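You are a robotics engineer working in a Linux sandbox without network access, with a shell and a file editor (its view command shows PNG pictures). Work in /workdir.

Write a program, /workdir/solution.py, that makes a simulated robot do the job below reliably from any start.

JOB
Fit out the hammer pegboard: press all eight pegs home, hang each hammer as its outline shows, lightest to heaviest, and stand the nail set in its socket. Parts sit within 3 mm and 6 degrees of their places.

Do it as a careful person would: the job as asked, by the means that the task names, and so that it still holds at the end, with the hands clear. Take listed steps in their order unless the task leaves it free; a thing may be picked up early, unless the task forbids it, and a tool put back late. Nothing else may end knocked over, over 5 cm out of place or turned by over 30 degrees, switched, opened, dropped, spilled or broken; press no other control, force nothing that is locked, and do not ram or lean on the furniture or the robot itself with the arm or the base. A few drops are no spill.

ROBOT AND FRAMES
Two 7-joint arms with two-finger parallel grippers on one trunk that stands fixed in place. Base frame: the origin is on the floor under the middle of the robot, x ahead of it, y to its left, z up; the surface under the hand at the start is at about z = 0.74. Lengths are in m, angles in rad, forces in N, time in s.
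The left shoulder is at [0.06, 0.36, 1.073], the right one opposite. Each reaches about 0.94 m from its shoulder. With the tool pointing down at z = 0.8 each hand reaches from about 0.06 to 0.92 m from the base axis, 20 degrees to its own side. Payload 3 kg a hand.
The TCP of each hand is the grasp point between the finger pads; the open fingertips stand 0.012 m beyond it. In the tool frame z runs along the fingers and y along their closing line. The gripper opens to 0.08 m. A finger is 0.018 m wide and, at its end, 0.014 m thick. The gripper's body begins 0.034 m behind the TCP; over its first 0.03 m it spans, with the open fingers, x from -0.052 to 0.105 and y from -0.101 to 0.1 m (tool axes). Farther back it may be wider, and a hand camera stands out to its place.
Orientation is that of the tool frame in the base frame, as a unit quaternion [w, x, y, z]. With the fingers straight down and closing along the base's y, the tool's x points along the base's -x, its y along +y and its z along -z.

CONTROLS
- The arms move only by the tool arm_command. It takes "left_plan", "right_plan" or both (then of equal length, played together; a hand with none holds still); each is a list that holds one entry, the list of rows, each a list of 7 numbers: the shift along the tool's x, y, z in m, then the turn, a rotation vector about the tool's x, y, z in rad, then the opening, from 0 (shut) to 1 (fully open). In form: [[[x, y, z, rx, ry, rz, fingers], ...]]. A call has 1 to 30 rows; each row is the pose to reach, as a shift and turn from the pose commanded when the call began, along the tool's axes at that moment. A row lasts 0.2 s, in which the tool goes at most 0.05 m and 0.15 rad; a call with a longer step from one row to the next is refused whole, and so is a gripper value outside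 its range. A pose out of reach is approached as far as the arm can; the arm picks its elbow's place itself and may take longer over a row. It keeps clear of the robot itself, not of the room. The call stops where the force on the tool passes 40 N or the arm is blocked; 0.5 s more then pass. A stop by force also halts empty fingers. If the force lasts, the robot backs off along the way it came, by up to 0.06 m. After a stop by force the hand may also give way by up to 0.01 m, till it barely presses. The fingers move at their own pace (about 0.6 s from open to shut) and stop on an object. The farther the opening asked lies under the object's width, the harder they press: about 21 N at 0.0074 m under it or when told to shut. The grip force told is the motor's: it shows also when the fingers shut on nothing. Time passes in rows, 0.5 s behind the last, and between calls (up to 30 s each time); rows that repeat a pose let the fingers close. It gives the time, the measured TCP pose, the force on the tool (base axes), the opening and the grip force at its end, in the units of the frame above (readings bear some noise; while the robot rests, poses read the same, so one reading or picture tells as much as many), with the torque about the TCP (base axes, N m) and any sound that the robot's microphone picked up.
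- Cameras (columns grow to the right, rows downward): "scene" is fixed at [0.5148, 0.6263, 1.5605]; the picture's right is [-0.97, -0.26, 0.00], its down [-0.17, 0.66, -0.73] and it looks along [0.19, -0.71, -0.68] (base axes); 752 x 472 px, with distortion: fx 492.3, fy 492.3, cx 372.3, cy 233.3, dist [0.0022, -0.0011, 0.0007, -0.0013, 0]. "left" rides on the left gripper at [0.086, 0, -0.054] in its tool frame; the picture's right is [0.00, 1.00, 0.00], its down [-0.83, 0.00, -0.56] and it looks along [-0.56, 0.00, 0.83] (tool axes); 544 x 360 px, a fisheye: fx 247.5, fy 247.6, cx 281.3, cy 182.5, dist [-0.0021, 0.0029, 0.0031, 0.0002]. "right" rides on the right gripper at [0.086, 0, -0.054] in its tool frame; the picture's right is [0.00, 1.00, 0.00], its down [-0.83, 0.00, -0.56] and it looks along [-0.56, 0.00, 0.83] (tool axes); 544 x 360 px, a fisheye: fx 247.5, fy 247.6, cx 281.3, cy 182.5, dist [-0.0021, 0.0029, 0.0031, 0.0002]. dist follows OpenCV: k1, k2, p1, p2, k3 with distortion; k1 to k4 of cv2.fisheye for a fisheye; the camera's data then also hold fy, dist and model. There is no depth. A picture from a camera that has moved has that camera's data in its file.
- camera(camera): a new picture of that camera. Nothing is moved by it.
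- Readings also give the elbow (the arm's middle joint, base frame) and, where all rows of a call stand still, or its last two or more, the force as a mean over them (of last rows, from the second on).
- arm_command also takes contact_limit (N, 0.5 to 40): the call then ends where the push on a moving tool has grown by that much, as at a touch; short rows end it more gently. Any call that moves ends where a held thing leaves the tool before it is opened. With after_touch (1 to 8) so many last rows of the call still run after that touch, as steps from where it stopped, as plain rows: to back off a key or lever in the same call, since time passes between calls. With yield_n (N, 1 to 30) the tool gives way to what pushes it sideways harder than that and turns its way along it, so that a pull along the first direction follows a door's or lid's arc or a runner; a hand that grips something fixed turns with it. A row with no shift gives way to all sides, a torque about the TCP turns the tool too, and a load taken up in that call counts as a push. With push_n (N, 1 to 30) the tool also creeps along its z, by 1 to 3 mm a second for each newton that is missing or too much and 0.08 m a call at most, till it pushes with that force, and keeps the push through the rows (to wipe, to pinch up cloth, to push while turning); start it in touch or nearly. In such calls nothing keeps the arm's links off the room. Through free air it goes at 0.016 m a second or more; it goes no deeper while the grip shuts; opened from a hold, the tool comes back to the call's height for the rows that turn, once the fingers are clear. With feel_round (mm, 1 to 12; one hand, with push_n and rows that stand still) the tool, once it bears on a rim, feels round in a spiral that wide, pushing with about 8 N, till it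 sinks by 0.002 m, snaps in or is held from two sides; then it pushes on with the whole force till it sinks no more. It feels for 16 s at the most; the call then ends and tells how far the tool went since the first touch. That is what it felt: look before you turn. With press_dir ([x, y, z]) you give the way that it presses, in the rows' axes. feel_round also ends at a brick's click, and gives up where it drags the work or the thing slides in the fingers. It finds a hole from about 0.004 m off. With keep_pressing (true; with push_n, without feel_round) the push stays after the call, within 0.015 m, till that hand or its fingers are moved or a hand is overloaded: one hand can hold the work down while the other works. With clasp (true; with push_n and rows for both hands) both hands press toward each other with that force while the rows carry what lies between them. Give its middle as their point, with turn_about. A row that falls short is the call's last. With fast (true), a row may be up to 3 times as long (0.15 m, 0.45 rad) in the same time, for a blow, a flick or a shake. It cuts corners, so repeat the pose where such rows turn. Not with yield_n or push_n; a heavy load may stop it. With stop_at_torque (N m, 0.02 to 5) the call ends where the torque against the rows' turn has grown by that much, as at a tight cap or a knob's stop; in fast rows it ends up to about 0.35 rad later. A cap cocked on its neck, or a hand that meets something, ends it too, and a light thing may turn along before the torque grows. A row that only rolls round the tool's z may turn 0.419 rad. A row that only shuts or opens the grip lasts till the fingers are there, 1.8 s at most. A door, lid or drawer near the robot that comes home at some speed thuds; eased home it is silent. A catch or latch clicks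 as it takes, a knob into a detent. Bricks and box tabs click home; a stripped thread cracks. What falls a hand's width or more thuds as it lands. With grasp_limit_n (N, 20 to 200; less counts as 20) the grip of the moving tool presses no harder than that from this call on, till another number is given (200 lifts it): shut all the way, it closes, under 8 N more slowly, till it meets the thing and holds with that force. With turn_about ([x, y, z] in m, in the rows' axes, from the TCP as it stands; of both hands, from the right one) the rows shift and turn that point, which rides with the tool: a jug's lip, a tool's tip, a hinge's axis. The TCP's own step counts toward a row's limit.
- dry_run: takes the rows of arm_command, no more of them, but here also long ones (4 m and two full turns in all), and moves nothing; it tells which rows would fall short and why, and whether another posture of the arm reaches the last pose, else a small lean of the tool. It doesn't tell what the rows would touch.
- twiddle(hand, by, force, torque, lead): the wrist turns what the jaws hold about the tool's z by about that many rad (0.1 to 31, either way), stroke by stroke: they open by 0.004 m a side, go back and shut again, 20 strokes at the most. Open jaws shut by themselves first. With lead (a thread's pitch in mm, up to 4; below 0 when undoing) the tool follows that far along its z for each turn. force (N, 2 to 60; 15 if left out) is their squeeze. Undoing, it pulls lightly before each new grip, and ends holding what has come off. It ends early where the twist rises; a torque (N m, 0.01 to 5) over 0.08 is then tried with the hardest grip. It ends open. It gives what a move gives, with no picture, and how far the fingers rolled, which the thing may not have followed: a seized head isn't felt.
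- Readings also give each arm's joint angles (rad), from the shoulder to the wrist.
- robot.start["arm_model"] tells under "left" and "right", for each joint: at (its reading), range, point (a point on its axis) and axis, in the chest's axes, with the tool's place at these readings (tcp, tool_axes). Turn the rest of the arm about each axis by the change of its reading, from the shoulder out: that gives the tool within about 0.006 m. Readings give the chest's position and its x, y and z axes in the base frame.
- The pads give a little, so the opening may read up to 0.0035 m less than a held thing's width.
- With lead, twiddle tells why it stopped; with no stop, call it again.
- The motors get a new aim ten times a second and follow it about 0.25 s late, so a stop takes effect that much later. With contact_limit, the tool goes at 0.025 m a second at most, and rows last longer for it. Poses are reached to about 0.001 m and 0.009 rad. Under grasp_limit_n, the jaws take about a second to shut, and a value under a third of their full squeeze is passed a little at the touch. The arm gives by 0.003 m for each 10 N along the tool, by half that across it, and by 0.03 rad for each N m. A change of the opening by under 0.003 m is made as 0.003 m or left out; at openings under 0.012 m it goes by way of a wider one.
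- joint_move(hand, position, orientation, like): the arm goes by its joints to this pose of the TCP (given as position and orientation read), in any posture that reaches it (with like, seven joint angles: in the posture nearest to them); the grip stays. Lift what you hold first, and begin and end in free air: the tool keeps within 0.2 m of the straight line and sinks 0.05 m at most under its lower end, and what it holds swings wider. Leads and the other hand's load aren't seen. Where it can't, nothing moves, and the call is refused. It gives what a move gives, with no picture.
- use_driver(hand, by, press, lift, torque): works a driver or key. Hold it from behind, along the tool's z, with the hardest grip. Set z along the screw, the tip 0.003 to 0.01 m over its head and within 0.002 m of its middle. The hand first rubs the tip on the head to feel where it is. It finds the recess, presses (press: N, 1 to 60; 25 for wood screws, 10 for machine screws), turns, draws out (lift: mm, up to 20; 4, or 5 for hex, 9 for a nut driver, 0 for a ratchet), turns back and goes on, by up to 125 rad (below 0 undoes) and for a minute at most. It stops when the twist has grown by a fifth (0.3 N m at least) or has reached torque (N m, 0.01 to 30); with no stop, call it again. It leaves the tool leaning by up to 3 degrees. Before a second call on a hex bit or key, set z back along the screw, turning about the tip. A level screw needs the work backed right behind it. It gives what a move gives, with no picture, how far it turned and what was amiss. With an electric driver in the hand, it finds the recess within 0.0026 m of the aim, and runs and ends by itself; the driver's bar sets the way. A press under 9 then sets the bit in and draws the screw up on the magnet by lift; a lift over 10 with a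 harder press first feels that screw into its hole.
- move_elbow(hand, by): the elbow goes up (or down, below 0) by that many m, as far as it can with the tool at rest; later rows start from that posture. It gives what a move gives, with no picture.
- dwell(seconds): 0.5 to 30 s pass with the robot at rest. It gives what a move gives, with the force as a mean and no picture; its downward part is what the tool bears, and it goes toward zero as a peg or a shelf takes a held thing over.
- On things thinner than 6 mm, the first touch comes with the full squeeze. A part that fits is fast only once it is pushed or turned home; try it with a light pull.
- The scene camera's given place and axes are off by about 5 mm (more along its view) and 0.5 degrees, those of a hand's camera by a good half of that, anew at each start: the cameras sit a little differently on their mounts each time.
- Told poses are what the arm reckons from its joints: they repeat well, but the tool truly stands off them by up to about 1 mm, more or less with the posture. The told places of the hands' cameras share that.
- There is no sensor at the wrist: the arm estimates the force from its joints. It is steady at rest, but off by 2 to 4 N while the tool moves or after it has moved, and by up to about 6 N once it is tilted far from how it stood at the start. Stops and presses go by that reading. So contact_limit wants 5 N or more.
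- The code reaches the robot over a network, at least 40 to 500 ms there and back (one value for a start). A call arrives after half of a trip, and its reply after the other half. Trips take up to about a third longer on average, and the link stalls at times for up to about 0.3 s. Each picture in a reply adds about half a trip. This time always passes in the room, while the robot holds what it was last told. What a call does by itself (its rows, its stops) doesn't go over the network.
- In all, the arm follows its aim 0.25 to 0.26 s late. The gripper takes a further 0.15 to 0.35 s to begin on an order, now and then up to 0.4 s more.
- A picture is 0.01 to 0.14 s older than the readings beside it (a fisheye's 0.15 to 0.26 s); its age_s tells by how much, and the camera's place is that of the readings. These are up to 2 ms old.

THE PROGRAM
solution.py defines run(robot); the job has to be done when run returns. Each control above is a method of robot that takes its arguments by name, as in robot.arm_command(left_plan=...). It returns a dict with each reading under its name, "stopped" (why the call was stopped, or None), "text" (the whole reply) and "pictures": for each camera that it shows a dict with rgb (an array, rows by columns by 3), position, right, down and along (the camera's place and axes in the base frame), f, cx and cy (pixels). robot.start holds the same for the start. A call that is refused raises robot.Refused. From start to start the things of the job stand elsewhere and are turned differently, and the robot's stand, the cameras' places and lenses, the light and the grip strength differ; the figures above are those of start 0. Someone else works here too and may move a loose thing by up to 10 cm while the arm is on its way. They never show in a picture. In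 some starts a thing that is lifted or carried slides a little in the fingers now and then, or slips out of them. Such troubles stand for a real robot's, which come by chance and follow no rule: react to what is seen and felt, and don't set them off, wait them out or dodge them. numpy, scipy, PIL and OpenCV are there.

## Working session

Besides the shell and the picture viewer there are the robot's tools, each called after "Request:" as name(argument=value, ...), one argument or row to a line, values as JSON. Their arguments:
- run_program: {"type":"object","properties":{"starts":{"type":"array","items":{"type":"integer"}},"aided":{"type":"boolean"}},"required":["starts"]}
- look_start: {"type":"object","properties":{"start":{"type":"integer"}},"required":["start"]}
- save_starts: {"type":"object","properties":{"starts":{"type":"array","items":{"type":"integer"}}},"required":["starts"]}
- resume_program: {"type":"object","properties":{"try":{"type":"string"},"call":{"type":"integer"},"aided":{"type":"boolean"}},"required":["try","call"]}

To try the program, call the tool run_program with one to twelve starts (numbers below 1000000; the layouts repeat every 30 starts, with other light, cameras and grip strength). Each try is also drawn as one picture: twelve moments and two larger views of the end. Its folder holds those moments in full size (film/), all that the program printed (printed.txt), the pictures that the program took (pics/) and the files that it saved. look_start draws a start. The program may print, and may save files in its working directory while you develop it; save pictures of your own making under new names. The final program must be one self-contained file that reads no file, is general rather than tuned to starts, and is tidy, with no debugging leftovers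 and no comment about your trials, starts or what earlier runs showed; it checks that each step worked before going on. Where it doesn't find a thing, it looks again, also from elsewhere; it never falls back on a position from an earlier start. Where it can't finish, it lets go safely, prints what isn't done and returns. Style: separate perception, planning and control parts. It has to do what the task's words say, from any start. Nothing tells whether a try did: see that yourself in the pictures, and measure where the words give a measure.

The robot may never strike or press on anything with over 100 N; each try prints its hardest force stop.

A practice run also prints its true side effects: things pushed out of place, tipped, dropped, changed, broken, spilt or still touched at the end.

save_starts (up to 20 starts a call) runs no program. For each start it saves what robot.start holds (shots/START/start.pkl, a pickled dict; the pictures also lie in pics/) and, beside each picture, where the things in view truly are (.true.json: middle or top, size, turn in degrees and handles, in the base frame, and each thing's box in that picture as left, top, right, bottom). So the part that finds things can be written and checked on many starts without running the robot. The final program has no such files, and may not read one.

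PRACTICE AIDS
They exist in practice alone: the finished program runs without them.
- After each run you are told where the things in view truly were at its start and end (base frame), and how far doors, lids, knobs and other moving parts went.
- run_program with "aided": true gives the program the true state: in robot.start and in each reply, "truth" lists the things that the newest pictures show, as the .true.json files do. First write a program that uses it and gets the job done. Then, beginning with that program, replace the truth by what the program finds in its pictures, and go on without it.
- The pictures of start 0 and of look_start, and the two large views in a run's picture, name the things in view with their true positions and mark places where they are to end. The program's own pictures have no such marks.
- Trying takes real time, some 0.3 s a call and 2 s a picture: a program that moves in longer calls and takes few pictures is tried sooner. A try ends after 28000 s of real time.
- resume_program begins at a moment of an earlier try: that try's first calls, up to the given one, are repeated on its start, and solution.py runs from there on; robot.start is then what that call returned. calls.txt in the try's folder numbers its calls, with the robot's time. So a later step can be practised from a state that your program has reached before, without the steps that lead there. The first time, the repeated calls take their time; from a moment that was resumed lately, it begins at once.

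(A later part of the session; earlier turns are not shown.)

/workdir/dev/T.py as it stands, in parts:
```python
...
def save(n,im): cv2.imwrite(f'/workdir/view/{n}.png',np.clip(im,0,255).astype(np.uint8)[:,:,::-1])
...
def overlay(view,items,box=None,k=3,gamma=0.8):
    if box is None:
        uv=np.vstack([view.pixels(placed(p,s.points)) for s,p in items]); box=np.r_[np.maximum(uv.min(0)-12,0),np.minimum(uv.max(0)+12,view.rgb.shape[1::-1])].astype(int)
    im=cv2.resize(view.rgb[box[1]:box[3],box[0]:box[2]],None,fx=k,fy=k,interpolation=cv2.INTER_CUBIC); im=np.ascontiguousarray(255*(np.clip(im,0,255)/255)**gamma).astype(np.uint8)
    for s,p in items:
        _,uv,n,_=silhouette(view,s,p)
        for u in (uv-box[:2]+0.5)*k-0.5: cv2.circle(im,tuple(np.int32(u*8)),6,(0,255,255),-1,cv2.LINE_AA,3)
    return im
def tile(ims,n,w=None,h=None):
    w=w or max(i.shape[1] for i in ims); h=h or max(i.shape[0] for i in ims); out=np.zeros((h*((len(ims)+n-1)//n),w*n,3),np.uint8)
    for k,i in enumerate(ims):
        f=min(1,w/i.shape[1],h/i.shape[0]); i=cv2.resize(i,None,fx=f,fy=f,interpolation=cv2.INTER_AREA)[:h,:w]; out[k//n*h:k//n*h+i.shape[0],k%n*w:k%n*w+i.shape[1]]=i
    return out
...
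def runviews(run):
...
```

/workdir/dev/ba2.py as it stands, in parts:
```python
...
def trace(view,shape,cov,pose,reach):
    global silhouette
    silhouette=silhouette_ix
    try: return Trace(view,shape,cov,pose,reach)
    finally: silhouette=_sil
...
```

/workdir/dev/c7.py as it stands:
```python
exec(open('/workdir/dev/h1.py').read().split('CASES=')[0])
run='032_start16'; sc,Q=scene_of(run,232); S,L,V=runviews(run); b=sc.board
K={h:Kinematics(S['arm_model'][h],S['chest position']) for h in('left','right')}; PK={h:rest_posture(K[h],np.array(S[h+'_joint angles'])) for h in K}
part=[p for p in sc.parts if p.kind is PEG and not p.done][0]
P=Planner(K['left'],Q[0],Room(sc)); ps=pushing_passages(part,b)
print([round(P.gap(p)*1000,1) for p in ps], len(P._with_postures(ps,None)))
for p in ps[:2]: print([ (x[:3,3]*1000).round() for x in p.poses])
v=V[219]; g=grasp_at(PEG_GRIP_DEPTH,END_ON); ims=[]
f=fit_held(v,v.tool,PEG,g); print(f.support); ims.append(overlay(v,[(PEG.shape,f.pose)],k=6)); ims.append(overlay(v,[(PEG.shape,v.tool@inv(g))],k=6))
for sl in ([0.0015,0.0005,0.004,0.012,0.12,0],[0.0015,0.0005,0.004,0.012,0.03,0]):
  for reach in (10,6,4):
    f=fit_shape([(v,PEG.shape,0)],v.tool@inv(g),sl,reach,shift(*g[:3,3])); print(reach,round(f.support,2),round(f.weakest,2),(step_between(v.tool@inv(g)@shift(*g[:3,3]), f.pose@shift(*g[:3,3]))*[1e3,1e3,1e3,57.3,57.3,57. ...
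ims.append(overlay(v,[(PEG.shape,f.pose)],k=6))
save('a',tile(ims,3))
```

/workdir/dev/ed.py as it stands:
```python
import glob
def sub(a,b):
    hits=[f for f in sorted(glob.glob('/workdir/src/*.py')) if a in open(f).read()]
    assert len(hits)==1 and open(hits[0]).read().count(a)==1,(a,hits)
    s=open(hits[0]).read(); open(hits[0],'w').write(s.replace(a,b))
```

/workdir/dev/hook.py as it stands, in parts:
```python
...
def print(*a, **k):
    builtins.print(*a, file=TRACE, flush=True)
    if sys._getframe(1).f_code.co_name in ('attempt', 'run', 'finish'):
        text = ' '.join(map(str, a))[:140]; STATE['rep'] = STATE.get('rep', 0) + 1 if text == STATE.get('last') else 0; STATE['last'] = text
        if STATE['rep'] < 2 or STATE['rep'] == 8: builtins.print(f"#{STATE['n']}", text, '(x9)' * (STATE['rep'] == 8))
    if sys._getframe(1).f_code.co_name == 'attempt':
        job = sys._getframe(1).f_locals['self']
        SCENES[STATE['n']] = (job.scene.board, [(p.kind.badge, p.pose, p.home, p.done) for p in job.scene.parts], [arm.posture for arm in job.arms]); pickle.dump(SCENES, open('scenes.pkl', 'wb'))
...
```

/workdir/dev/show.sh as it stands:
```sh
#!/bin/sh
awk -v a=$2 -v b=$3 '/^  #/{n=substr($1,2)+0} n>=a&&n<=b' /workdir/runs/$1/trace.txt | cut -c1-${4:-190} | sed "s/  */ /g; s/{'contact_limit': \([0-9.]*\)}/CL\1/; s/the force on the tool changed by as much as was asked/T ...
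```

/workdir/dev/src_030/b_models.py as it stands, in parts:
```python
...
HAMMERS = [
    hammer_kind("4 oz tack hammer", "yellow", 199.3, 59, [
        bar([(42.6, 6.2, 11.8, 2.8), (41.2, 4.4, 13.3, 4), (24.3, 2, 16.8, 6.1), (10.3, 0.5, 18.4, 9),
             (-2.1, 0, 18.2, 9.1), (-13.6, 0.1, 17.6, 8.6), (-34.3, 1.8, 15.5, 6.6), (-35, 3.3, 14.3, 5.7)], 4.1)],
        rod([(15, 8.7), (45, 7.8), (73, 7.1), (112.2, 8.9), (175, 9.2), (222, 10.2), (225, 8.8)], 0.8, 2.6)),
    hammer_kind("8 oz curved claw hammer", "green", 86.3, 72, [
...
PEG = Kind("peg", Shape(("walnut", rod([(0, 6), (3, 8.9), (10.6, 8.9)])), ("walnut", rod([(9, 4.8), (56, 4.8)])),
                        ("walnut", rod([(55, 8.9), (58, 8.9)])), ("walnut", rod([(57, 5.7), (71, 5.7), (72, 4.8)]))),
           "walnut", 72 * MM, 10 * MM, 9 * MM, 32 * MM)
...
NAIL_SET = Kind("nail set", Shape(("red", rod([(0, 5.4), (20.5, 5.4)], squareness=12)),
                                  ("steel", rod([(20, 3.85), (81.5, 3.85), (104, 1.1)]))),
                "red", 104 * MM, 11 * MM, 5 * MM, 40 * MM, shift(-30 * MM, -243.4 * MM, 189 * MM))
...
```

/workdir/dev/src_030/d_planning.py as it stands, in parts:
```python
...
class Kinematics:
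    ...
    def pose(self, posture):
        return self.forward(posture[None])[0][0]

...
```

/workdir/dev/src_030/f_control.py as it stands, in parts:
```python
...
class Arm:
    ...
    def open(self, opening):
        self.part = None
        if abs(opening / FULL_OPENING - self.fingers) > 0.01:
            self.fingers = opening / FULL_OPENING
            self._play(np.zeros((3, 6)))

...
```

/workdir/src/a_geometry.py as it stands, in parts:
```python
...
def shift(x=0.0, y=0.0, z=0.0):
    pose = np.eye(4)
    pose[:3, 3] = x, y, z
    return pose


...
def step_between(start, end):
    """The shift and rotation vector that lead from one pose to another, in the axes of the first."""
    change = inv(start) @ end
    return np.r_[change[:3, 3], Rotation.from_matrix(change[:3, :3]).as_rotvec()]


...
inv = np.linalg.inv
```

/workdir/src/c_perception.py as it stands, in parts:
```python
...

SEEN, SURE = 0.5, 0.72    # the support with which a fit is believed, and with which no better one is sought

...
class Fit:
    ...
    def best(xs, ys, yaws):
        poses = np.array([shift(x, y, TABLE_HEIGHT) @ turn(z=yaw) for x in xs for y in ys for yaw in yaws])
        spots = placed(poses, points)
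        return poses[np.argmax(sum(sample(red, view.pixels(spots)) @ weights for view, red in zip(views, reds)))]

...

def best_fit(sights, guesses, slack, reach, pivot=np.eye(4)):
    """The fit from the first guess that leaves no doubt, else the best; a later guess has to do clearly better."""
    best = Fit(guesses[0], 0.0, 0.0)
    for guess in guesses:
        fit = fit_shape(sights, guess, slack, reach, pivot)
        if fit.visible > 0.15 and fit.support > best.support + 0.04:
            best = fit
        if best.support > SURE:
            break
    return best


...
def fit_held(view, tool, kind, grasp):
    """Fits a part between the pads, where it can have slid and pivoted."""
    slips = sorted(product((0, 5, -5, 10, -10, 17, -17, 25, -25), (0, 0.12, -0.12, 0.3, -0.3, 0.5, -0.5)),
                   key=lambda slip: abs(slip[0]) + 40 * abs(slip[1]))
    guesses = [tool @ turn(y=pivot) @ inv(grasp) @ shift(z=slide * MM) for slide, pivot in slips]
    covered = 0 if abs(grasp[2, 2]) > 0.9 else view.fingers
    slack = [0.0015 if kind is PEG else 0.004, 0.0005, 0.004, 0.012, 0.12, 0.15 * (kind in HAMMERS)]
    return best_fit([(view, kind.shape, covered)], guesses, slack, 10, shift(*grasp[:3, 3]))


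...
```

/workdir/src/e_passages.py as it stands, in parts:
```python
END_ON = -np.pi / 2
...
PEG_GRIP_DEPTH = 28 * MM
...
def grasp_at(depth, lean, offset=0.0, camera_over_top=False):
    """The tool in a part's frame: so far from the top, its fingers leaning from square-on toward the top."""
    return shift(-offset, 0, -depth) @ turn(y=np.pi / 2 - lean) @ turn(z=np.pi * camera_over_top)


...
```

```bash
cd /workdir && cat dev/T.py; sed -n 1,25p dev/h1.py; cat dev/c8.py; ls runs | awk -F_ '{print $1}' | uniq -c | tail -12; grep -h "^fit_held" runs/0{24,27,30,31,32}_*/trace.txt | awk '{split($3,a,"="); k=$2; n[k]++; if(a[2]<0.72)b[k]++; else if(a[2]<0.8)c[k]++; else if(a[2]<0.9)d[k]++} END{for(k in n)print k,n[k],b[k]+0,c[k]+0,d[k]+0}'; df -h /workdir | tail -1
```

```text
import sys,pickle,json,glob,time
for f in sorted(glob.glob('/workdir/src/[a-z]_*.py')): exec(compile(open(f).read(),f,'exec'))
np.set_printoptions(precision=4,suppress=True,linewidth=200)
def start(s): return pickle.load(open(f'/workdir/shots/{s}/start.pkl','rb'))
def save(n,im): cv2.imwrite(f'/workdir/view/{n}.png',np.clip(im,0,255).astype(np.uint8)[:,:,::-1])
def toolpose(S,h):
    q=S[h+'_orientation']; T=shift(*S[h+'_position']); T[:3,:3]=Rotation.from_quat([q[1],q[2],q[3],q[0]]).as_matrix(); return T
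MOUNT0=shift(0.0861,0,-0.0542); MOUNT0[:3,:3]=Rotation.from_matrix(np.array([[0,1,0],[-0.8268,0,-0.5625],[-0.5625,0,0.8268]]).T).as_matrix()
def truth(s):
    T={}
    for f in glob.glob(f'/workdir/shots/{s}/pics/*.true.json'):
        d=json.load(open(f)); d=d if isinstance(d,list) else d.get('things',d)
        for t in d: T.setdefault(t['name'],[]).append(t)
    pegs=np.array([t['centre'] for t in T['hammer peg']]); T['board']=shift(pegs[:,0].min()+0.248,(pegs[:,1].min()+pegs[:,1].max())/2,0.74); return T
LYING=turn(y=np.pi/2)
def true_pose(kind,t):
    P=kind.shape.points; c=(P.min(0)+P.max(0))/2
    return shift(*t['centre'])@turn(z=np.radians(t['yaw']+90))@LYING@turn(y=np.radians(t['tilt']-90))@shift(*-c)
def overlay(view,items,box=None,k=3,gamma=0.8):
    if box is None:
        uv=np.vstack([view.pixels(placed(p,s.points)) for s,p in items]); box=np.r_[np.maximum(uv.min(0)-12,0),np.minimum(uv.max(0)+12,view.rgb.shape[1::-1])].astype(int)
    im=cv2.resize(view.rgb[box[1]:box[3],box[0]:box[2]],None,fx=k,fy=k,interpolation=cv2.INTER_CUBIC); im=np.ascontiguousarray(255*(np.clip(im,0,255)/255)**gamma).astype(np.uint8)
    for s,p in items:
        _,uv,n,_=silhouette(view,s,p)
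        for u in (uv-box[:2]+0.5)*k-0.5: cv2.circle(im,tuple(np.int32(u*8)),6,(0,255,255),-1,cv2.LINE_AA,3)
    return im
def tile(ims,n,w=None,h=None):
    w=w or max(i.shape[1] for i in ims); h=h or max(i.shape[0] for i in ims); out=np.zeros((h*((len(ims)+n-1)//n),w*n,3),np.uint8)
    for k,i in enumerate(ims):
        f=min(1,w/i.shape[1],h/i.shape[0]); i=cv2.resize(i,None,fx=f,fy=f,interpolation=cv2.INTER_AREA)[:h,:w]; out[k//n*h:k//n*h+i.shape[0],k%n*w:k%n*w+i.shape[1]]=i
    return out
def logviews(run,s):
    S=start(s); M={h:calibrate_mount(S['pictures'][h],MOUNT0) for h in('left','right')}
    out=[]
    for tag,h,p,R,tr in pickle.load(open(f'/workdir/runs/{run}/log.pkl','rb')):
        v=View(p,told_camera_pose(p)) if h=='scene' else hand_view(p,toolpose(R,h),M[h],R[h+'_opening'])
        v.tag,v.hand,v.read,v.truth=tag,h,R,tr; v.tool=None if h=='scene' else toolpose(R,h); out.append(v)
    return out
KINDS=dict(zip(['yellow','green','black','white','nail'],HAMMERS+[NAIL_SET]))
def ortho(v,frame,xr,yr,res,grid=0.01,gamma=0.8):
    # picture: columns along -y, rows along -x of the frame
    xs=np.arange(xr[1],xr[0],-res); ys=np.arange(yr[1],yr[0],-res); X,Y=np.meshgrid(xs,ys,indexing='ij'); P=placed(frame,np.stack([X,Y,0*X],-1))
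    vs=v if isinstance(v,list) else [v]
    im=np.mean([cv2.remap(w.rgb,np.float32(w.pixels(P)),None,cv2.INTER_CUBIC) for w in vs],0); im=np.ascontiguousarray(255*(np.clip(im,0,255)/255)**gamma).astype(np.uint8)
    for t in np.arange(np.ceil(yr[0]/grid)*grid,yr[1],grid):
        u=int((yr[1]-t)/res); cv2.line(im,(u,0),(u,6),(0,0,255)); cv2.putText(im,f'{t*1000:.0f}',(u-10,16),0,0.33,(0,0,255))
    for t in np.arange(np.ceil(xr[0]/grid)*grid,xr[1],grid):
        u=int((xr[1]-t)/res); cv2.line(im,(0,u),(6,u),(0,0,255)); cv2.putText(im,f'{t*1000:.0f}',(8,u+3),0,0.33,(0,0,255))
    return im
def runviews(run):
    import os
    S,L=pickle.load(open(glob.glob(f'/workdir/runs/{run}*/log.pkl')[0],'rb'))
    M={h:calibrate_mount(S['pictures'][h],inv(toolpose(S,h))@told_camera_pose(S['pictures'][h])) for h in('left','right')}
    out={}; R=S
    for i,(n,kw,r) in enumerate(L):
        if 'left_position' in r and n!='camera': R=r
        if n=='camera':
            h=kw['camera']; p=r['pictures'][h]
            v=View(p,told_camera_pose(p)) if h=='scene' else hand_view(p,toolpose(R,h),M[h],R[h+'_opening'])
            v.hand,v.read,v.truth=h,R,r.get('truth'); v.tool=None if h=='scene' else toolpose(R,h); out[i+1]=v
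    return S,L,out
exec(open('/workdir/dev/T.py').read())
KB={k.badge:k for k in HAMMERS+[PEG,NAIL_SET]}
def scene_of(run,n):
    Z=pickle.load(open(glob.glob(f'/workdir/runs/{run}*/scenes.pkl')[0],'rb')); b,parts,Q=Z[n]
    return Scene(b,[Part(KB[k],p,h,d) for k,p,h,d in parts]),Q
CASES=[('025_start1',259,'yellow'),('025_start2',257,'yellow'),('025_start2',362,'black'),('025_start4',306,'green'),('025_start4',373,'black'),('025_start6',264,'yellow'),('025_start9',281,'yellow')]
if __name__=='__main__':
    ims=[]
    for run,n,key in CASES:
        S,L,V=runviews(run); sc,Q=scene_of(run,n); v=V[max(k for k in V if k<=n)]
        items=[(p.shape,p.pose) for p in sc.standing() if p.kind in HAMMERS and p.home is None and v.range_to(p.shape,p.pose)<0.3]
        ims.append(overlay(v,items,(60,20,500,340),1,0.8)); p=[p for p in sc.parts if p.kind.badge==key][0]; loc=inv(sc.board)@p.pose
        print(run,n,key,(loc[:3,3]*1000).round(),loc[:3,2].round(2),loc[:3,0].round(2))
    save('a',tile(ims,3))
exec(open('/workdir/dev/T.py').read())
import re,os
k=NAIL_SET; mid=shift(z=-0.052)
def collect(run):
    S,L,V=runviews(run); pegs=np.array([t['centre'] for t in S['truth'] if 'peg' in t['name'] and 'board' not in t['name']])
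    b=shift(pegs[:,0].min()+0.248,(pegs[:,1].min()+pegs[:,1].max())/2,0.74); out=[]; seen={}
    for n,v in V.items():
        t=[t for t in v.truth or [] if 'nail set' in t['name']]
        if n<330 or not t or t[0]['centre'][2]>0.775 or abs(t[0]['tilt']-90)>35 or norm(t[0]['centre']-v.pose[:3,3])>NEAR: continue
        key=tuple(t[0]['centre']); seen[key]=seen.get(key,0)+1
        if seen[key]>4: continue
        part=Part(k); sc=Scene(b,[part]); f=search_resting([v],sc,part)
        if f.pose is None or f.visible<0.6 or norm(placed(f.pose,(0,0,-0.052))-t[0]['centre'])>0.025: continue
        s=[(v,k.shape,v.fingers)]; reach=np.clip(2.2/v.range_to(k.shape,f.pose),4,12)
        flat=fit_shape(s,laid_down(b,k,f.pose),[0,0.01,0.01,0.06,0,0],reach,mid)
        pr=best_fit(s,[flat.pose],[0.015,0.01,0.01,0.06,0.25,0.3],reach,mid)
        out.append((run,n,v,b,t[0],flat,pr))
    return out
if __name__=='__main__':
    from multiprocessing import Pool
    runs=[os.path.basename(r) for p in ('031','032') for r in sorted(glob.glob(f'/workdir/runs/{p}_*'))]
    with Pool(2) as P: R=sum(P.map(collect,runs,1),[])
    pickle.dump(R,open('/tmp/nail2.pkl','wb')); print(len(R))
      4 021
      4 022
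      5 023
     12 024
      6 025
      6 026
     12 027
      1 028
      2 029
     12 030
      6 031
      6 032
walnut 385 1 9 87
red 54 0 0 1
white 64 0 0 7
yellow 73 0 0 1
black 66 0 1 29
green 68 0 0 31
/dev/vda        252G   11G   71G  13% /
```

```bash
cd /workdir && grep "^fit_held walnut" runs/0{20,24,27,30,31,32}_*/trace.txt | awk '{split($3,a,"="); if(a[2]<0.84)print}' | sed 's/runs\///; s/\/trace.txt:fit_held walnut//; s/  */ /g' | cut -c1-120; echo; grep -h "^fit_held walnut" runs/0{20,24,27,30,31,32}_*/trace.txt | sed 's/.*moved \[//; s/\].*//' | python3 -c "
import sys,numpy as np
A=np.array([[float(x) for x in l.split()] for l in sys.stdin]); print(len(A)); np.set_printoptions(precision=1,suppress=True); print(np.quantile(A,[0,.01,.1,.5,.9,.99,1],axis=0))"; export OMP_NUM_THREADS=1; python3 dev/c7.py
```

```text
020_start14622 s=0.82 v=0.83 moved [ 0.3 -0. 0.4 -0.1 -0. 0. ] (0.1s)
020_start15735 s=0.79 v=0.78 moved [-0.4 0. 1.2 -0.2 0.5 0. ] (0.0s)
020_start20183 s=0.74 v=0.87 moved [ 0.8 -0.1 -0.5 -0.1 -0. -0. ] (0.0s)
024_start31015 s=0.76 v=0.76 w=0.57 moved [ 0.5 0.1 0.2 -0.2 0.1 -0. ] (0.0s)
024_start33107 s=0.78 v=0.86 w=0.75 moved [-0.1 0. -0.7 -0.5 0.2 0. ] (0.0s)
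024_start34128 s=0.81 v=0.77 w=0.80 moved [ 0.6 0. -0.6 0.1 0.1 0. ] (0.1s)
027_start41041 s=0.76 v=0.86 w=0.66 moved [-0.3 -0.1 -0.2 0.1 0.2 -0. ] (0.1s)
027_start43083 s=0.83 v=0.78 w=0.82 moved [ 0.7 0.1 -0.5 -0.1 -0.3 -0. ] (0.1s)
027_start43083 s=0.77 v=0.84 w=0.71 moved [ 1.4 0. -2. -0.2 0.4 0. ] (0.0s)
027_start51251 s=0.68 v=0.69 w=0.47 moved [ 0.3 0.1 5.1 -0.2 18.9 0. ] (2.6s)
027_start51251 s=0.81 v=0.86 w=0.64 moved [ 1.7 0.1 -0.5 -0.2 0.8 0. ] (0.0s)
030_start63233 s=0.76 v=0.82 w=0.58 moved [-1.1 -0. 1.8 -0.2 0.1 -0. ] (0.1s)
031_start26 s=0.73 v=0.83 w=0.58 moved [ 0.7 -0. -0.5 -0.1 0.6 0. ] err [1.1 1.1 0.7] truth [ 821. 113. 1007.] yaw 72.0 
032_start15 s=0.78 v=0.81 w=0.62 moved [-0.1 0.1 0.2 -0.3 -0.2 0. ] err [-0.5 0.1 0.1] truth [ 873. 63. 1008.] yaw -63.0
032_start16 s=0.83 v=0.79 w=0.81 moved [0.3 0.1 0.3 0.2 0.1 0. ] err [0.5 1.3 1.3] truth [ 872. 55. 1000.] yaw -121.0 ti
032_start16 s=0.76 v=0.82 w=0.74 moved [-2.3 -0.4 0.3 -0.9 4.4 -0. ] err [ 1. -0.3 2.8] truth [ 872. 304. 1007.] yaw -90
032_start16 s=0.76 v=0.80 w=0.62 moved [ 1.6 0.2 0.8 0.5 -3.7 -0. ] err [0.3 2.1 1.1] truth [ 897. 304. 1009.] yaw -91.0

481
[[-3.3 -0.4 -4.7 -0.9 -3.7  0. ]
 [-0.9 -0.2 -3.4 -0.4 -0.9 -0. ]
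 [-0.4 -0.1 -1.5 -0.3 -0.5  0. ]
 [ 0.4  0.  -0.5 -0.1 -0.1  0. ]
 [ 1.4  0.1  0.4  0.1  0.4  0. ]
 [ 2.3  0.2  1.3  0.2  1.   0. ]
 [ 4.3  0.2  5.1  0.5 18.9  0. ]]
[np.float64(23.8), np.float64(23.8), np.float64(19.3), np.float64(19.4), np.float64(19.4), np.float64(19.3), np.float64(19.8), np.float64(19.8)] 0
[array([ 781.,  306., 1008.]), array([ 835.,  306., 1008.]), array([ 851.,  306., 1008.]), array([ 781.,  306., 1008.])]
[array([ 781.,  306., 1008.]), array([ 835.,  306., 1008.]), array([ 851.,  306., 1008.]), array([ 781.,  306., 1008.])]
0.76173455
10 0.76 0.75 [-2.2 -0.4 -0.3 -0.9 -9.3  0. ]
6 0.64 0.51 [-3.1 -0.2 -0.6 -0.4 -6.3 -0. ]
4 0.61 0.47 [-3.  -0.2 -0.7 -0.4 -5.4 -0. ]
10 0.58 0.56 [ 0.8 -0.3  2.2 -0.7 -2.4  0. ]
6 0.48 0.3 [-1.  -0.4 -0.8 -0.  -2.   0. ]
4 0.5 0.33 [-0.7 -0.4 -0.7  0.1 -1.4  0. ]
```

View /workdir/view/a.png

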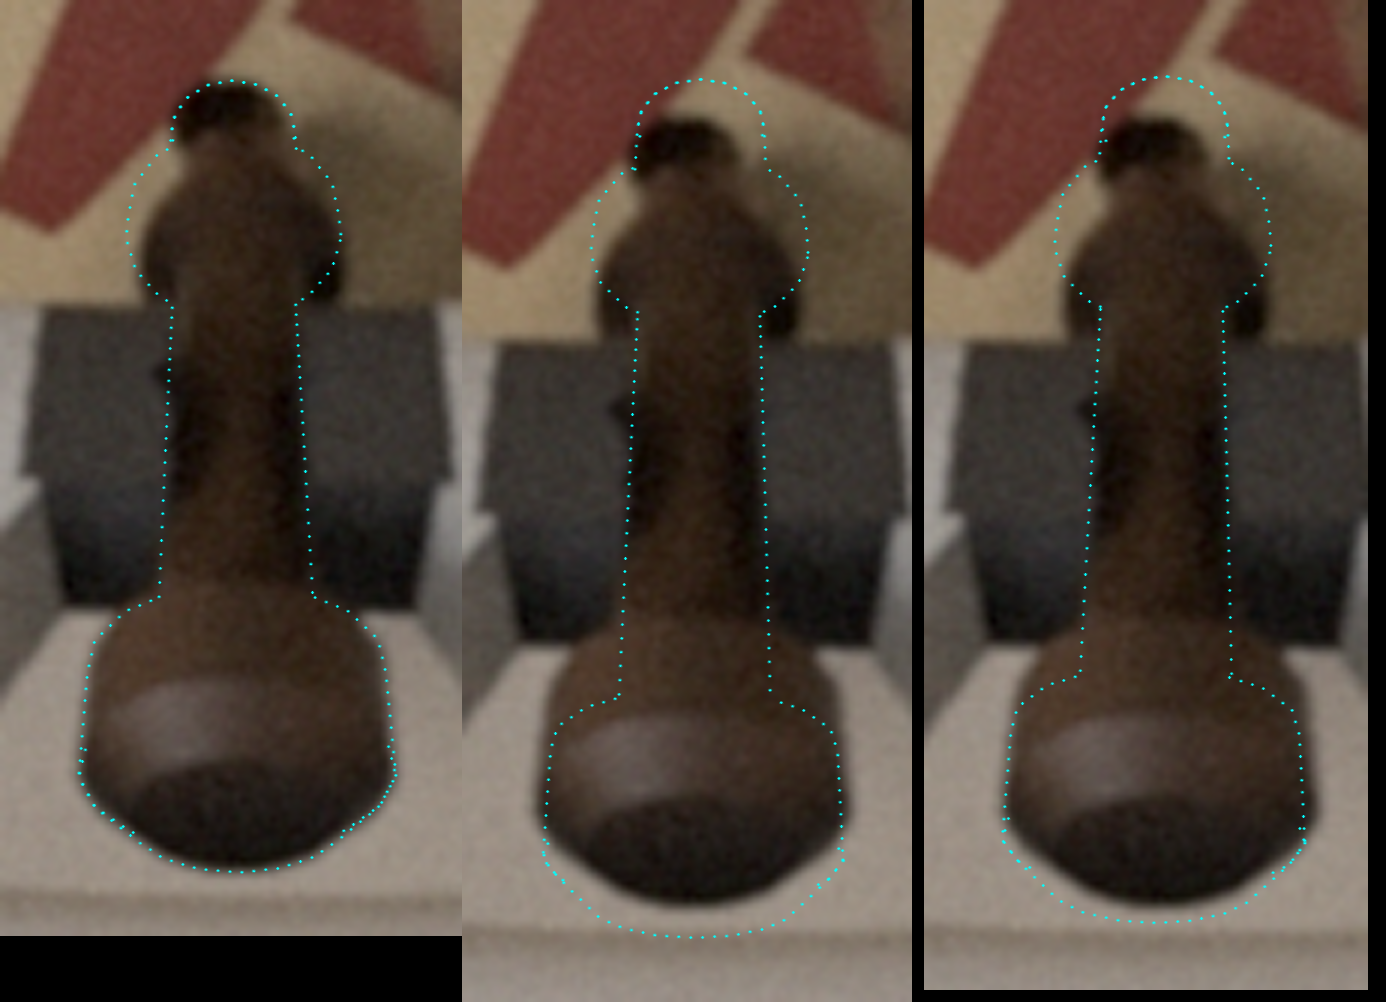

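```bash
cd /workdir && dev/show.sh 032_start16 205 234 170
```

```text
 #207 t=409 arm_c l [789.1 61.4 828.8] F[-1.1, -0.6, -0.4] o26.2 CL15 
 #208 t=414 arm_c l [798.4 61. 790.2] F[0.1, 0.1, -0.3] o26.2 CL9.0 
 #209 t=416 arm_c l [798.4 61.6 790.3] F[-0.9, 2.8, 0.3] o9.1 
 #210 t=419 arm_c l [798.6 61.9 874.8] F[0.9, 0.2, -1.3] o9.1 
 #211 t=421 arm_c l [748.9 63.1 874.9] F[0.9, -0.8, -1.1] o9.1 
 #212 t=423 joint l [736.5 112.6 927.2] F[2.1, -1.4, -1.0] o9.1 
 #213 t=425 joint l [734.2 164.4 969.5] F[3.1, -0.4, 0.0] o9.1 
 #214 t=426 joint l [748.3 214.7 995.1] F[3.7, -2.0, -1.1] o9.1 
 #215 t=428 joint l [ 777.1 265.2 1006.1] F[1.2, -1.9, -1.5] o9.1 
 #216 t=430 joint l [ 806.8 305.8 1007.5] F[-1.2, -2.3, -0.6] o9.1 
 #217 t=433 arm_c l [ 865.3 306. 1008. ] F[-0.2, -2.3, -0.7] o9.1 CL15 
fit_held walnut s=0.76 v=0.82 w=0.74 moved [-2.3 -0.4 0.3 -0.9 4.4 -0. ] err [ 1. -0.3 2.8] truth [ 872. 304. 1007.] yaw -90.0 tilt 90 (0.1s)
fit_board s=0.96 v=0.24 w=0.95 [922. 87.9 740.1] yaw -0.06 (0.2s)
gap 10.3
 #220 t=435 arm_c l [ 872. 309.3 1007.2] F[-0.2, -1.7, 0.0] o9.1 
 #221 t=437 arm_c l [ 876.7 308.6 1007. ] F[-0.3, -4.1, -0.2] o9.1 CL9.0 TOUCH 
 #222 t=439 arm_c l [ 876.7 308.6 1006.9] F[-12.2, -3.0, 1.4] o9.1 {'push_n': 12} 
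 #223 t=445 arm_c l [ 884.6 305.5 1010.3] F[-0.8, -3.5, -1.6] o9.1 {'push_n': 12, 'feel_round': 4} it sank and bears again, or is held from two sides 
 #224 t=449 arm_c l [ 886.3 305.8 1010. ] F[-27.4, -1.6, 1.2] o9.1 {'push_n': 28} 
 #225 t=455 arm_c l [ 889.9 306.4 1009.9] F[-28.3, -0.4, 0.0] o9.1 {'push_n': 30} 
 #226 t=457 arm_c l [ 890.1 306.3 1009.8] F[-1.9, -0.7, 0.3] o9.1 
fit_held walnut s=0.76 v=0.80 w=0.62 moved [ 1.6 0.2 0.8 0.5 -3.7 -0. ] err [0.3 2.1 1.1] truth [ 897. 304. 1009.] yaw -91.0 tilt 88 (0.1s)
 #229 t=460 arm_c l [ 889.5 304.8 1010. ] F[-0.1, -2.0, -0.4] o26.2 
 #230 t=462 arm_c l [ 814. 305.1 1009.4] F[1.3, -2.7, 0.3] o26.2 
fit_board s=0.98 v=0.27 w=0.98 [921.9 88. 740.2] yaw -0.02 (0.2s)
fit_placed walnut s=0.97 v=1.00 w=0.97 off [ 0.7 -0.1 -1.5 0.7 0.7 0. ] err [2.6 2.5 0.7] truth [ 897. 305. 1009.] yaw -91.0 tilt 88 (0.0s)
misplacement 0.54 (0.0s)
peg 1 from the left: it didn't snap in
best_choice None (0.2s)
peg 1 from the left: no way to push it
best_choice None (0.2s)
peg 1 from the left: no way to push it
best_choice None (0.2s)
peg 1 from the left: no way to push it
best_choice None (0.2s)
peg 1 from the left: no way to push it
best_choice None (0.2s)
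peg 1 from the left: no way to push it
best_choice None (0.2s)
peg 1 from the left: no way to push it
best_choice None (0.2s)
peg 1 from the left: no way to push it
best_choice None (0.2s)
peg 1 from the left: no way to push it
best_choice None (0.3s)
peg 1 from the left: no way to push it
plan_fetch None (0.6s)
plan_relay right cost 0.93 (3.6s)
 #233 t=474 arm_c r [ 349.9 -499.8 1200. ] F[-0.7, -2.5, -0.7] o43.0 
 #234 t=476 joint l [ 717.3 345.5 1048.8] F[2.1, -3.2, -0.1] o26.2 
```

```bash
cd /workdir && cp -r src dev/src_032 && python3 - <<'E'
exec(open('/workdir/dev/ed.py').read())
sub('''def best_fit(sights, guesses, slack, reach, pivot=np.eye(4)):''','''def best_fit(sights, guesses, slack, reach, pivot=np.eye(4), enough=SURE):''')
sub('''        if best.support > SURE:
            break
''','''        if best.support > enough:
            break
''')
sub('''guesses, slack, 10, shift(*grasp[:3, 3]))''','''guesses, slack, 10, shift(*grasp[:3, 3]), CLEAR)''')
sub('''SEEN, SURE = 0.5, 0.72    # the support with which a fit is believed, and with which no better one is sought''',
'''SEEN, SURE, CLEAR = 0.5, 0.72, 0.86    # the support with which a fit is believed, is trusted, and leaves no doubt''')
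sub('''    """The fit from the first guess that leaves no doubt, else the best; a later guess has to do clearly better."""''',
'''    """The fit from the first guess that has enough support, else the best; a later one has to do clearly better."""''')
E
cat > dev/d1.py <<'E'
exec(open('/workdir/dev/T.py').read())
import re,os
KB={k.badge:k for k in HAMMERS+[PEG,NAIL_SET]}
ims=[]
for f in sorted(sum([glob.glob(f'/workdir/runs/{p}_*/trace.txt') for p in sys.argv[1].split(',')],[])):
    run=f.split('/')[-2]; n=0; todo=[]
    for l in open(f):
        m=re.match(r'  #(\d+)',l)
        if m: n=int(m.group(1))
        m=re.match(r'fit_held walnut s=(\S+).*moved \[([^\]]*)\]',l)
        if m and float(m.group(1))<0.86: todo.append((n+2,float(m.group(1)),m.group(2)))
    if not todo: continue
    S,L,V=runviews(run)
    for n,s,mv in todo:
        v=V[n]; tilt=np.round(np.arcsin(np.clip(np.cross(v.tool[:3,2],[1,0,0])@v.tool[:3,1],-1,1))/0.12)*0.12
        g=grasp_at(PEG_GRIP_DEPTH,END_ON-tilt); 
        if abs((v.tool@inv(g))[0,2])<0.998: g=grasp_at(PEG_GRIP_DEPTH,END_ON+tilt)
        t=time.time(); F=fit_held(v,v.tool,PEG,g); t=time.time()-t
        print(run,n,s,' '.join(mv.split()),'->',round(float(F.support),2),(step_between(v.tool@inv(g)@shift(*g[:3,3]), F.pose@shift(*g[:3,3]))*[1e3,1e3,1e3,57.3,57.3,57.3]).round(1),f'{t:.1f}s',round(tilt,2))
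        ims.append(overlay(v,[(PEG.shape,F.pose)],k=3))
save('a',tile(ims,7))
E
export OMP_NUM_THREADS=1; python3 dev/d1.py 024,027,030,031,032
```

```text
024_start16850 216 0.85 0. -0.1 0.5 -0.1 0.1 -0. -> 0.85 [ 0.  -0.1  0.5 -0.1  0.1 -0. ] 2.3s -0.24
024_start31015 59 0.76 0.5 0.1 0.2 -0.2 0.1 -0. -> 0.76 [ 0.5  0.1  0.2 -0.2  0.1 -0. ] 2.4s -0.0
024_start33107 218 0.78 -0.1 0. -0.7 -0.5 0.2 0. -> 0.78 [-0.1  0.  -0.7 -0.5  0.2  0. ] 2.9s -0.24
024_start34128 111 0.81 0.6 0. -0.6 0.1 0.1 0. -> 0.81 [ 0.6  0.  -0.6  0.1  0.1  0. ] 3.1s 0.0
027_start41041 59 0.76 -0.3 -0.1 -0.2 0.1 0.2 -0. -> 0.76 [-0.3 -0.1 -0.2  0.1  0.2 -0. ] 3.0s -0.0
027_start43083 136 0.83 0.7 0.1 -0.5 -0.1 -0.3 -0. -> 0.88 [ 0.8  0.1 -0.6 -0.  -0.2 -0. ] 0.2s 0.0
027_start43083 220 0.77 1.4 0. -2. -0.2 0.4 0. -> 0.77 [ 1.4  0.  -2.  -0.2  0.4  0. ] 2.7s -0.12
027_start48188 217 0.85 0.9 -0.1 -1.3 -0. 0.5 0. -> 0.85 [ 0.9 -0.1 -1.3 -0.   0.5  0. ] 2.3s -0.12
027_start51251 109 0.68 0.3 0.1 5.1 -0.2 18.9 0. -> 0.66 [-0.2  0.1  5.2 -0.2 17.8  0. ] 2.9s 0.0
027_start51251 165 0.85 1.1 0.2 -1.3 -0.1 -0.2 0. -> 0.85 [ 1.1  0.2 -1.3 -0.1 -0.2  0. ] 3.4s 0.0
027_start51251 219 0.81 1.7 0.1 -0.5 -0.2 0.8 0. -> 0.81 [ 1.7  0.1 -0.5 -0.2  0.8  0. ] 3.1s 0.12
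030_start53023 136 0.85 0.1 0.1 0.1 0.1 -0.1 0. -> 0.85 [ 0.1  0.1  0.1  0.1 -0.1  0. ] 3.0s 0.0
030_start55065 59 0.84 0.7 0.1 0. -0.2 0.2 -0. -> 0.84 [ 0.7  0.1  0.  -0.2  0.2 -0. ] 2.7s 0.0
030_start56086 56 0.84 0.9 0.1 -0.8 -0.2 0.2 -0. -> 0.84 [ 0.9  0.1 -0.8 -0.2  0.2 -0. ] 2.9s -0.0
030_start63233 157 0.76 -1.1 -0. 1.8 -0.2 0.1 -0. -> 0.76 [-1.1 -0.   1.8 -0.2  0.1 -0. ] 3.6s 0.12
031_start26 60 0.73 0.7 -0. -0.5 -0.1 0.6 0. -> 0.73 [ 0.7 -0.  -0.5 -0.1  0.6  0. ] 3.2s -0.0
032_start15 59 0.78 -0.1 0.1 0.2 -0.3 -0.2 0. -> 0.78 [-0.1  0.1  0.2 -0.3 -0.2  0. ] 3.5s 0.0
032_start16 56 0.84 0.8 0. -3.2 -0.2 -0.3 -0. -> 0.84 [ 0.8  0.  -3.2 -0.2 -0.3 -0. ] 3.1s -0.0
032_start16 110 0.83 0.3 0.1 0.3 0.2 0.1 0. -> 0.83 [0.3 0.1 0.3 0.2 0.1 0. ] 3.2s 0.0
032_start16 219 0.76 -2.3 -0.4 0.3 -0.9 4.4 -0. -> 0.86 [-0.7 -0.1  0.2 -0.3  0.1 -0. ] 0.2s -0.24
032_start16 228 0.76 1.6 0.2 0.8 0.5 -3.7 -0. -> 0.76 [-0.6 -0.1  0.6 -0.3 -6.2  0. ] 3.0s -0.12
032_start17 216 0.85 1.4 -0. -0.1 -0.2 0.8 0. -> 0.85 [ 1.4 -0.  -0.1 -0.2  0.8  0. ] 2.8s -0.24
```

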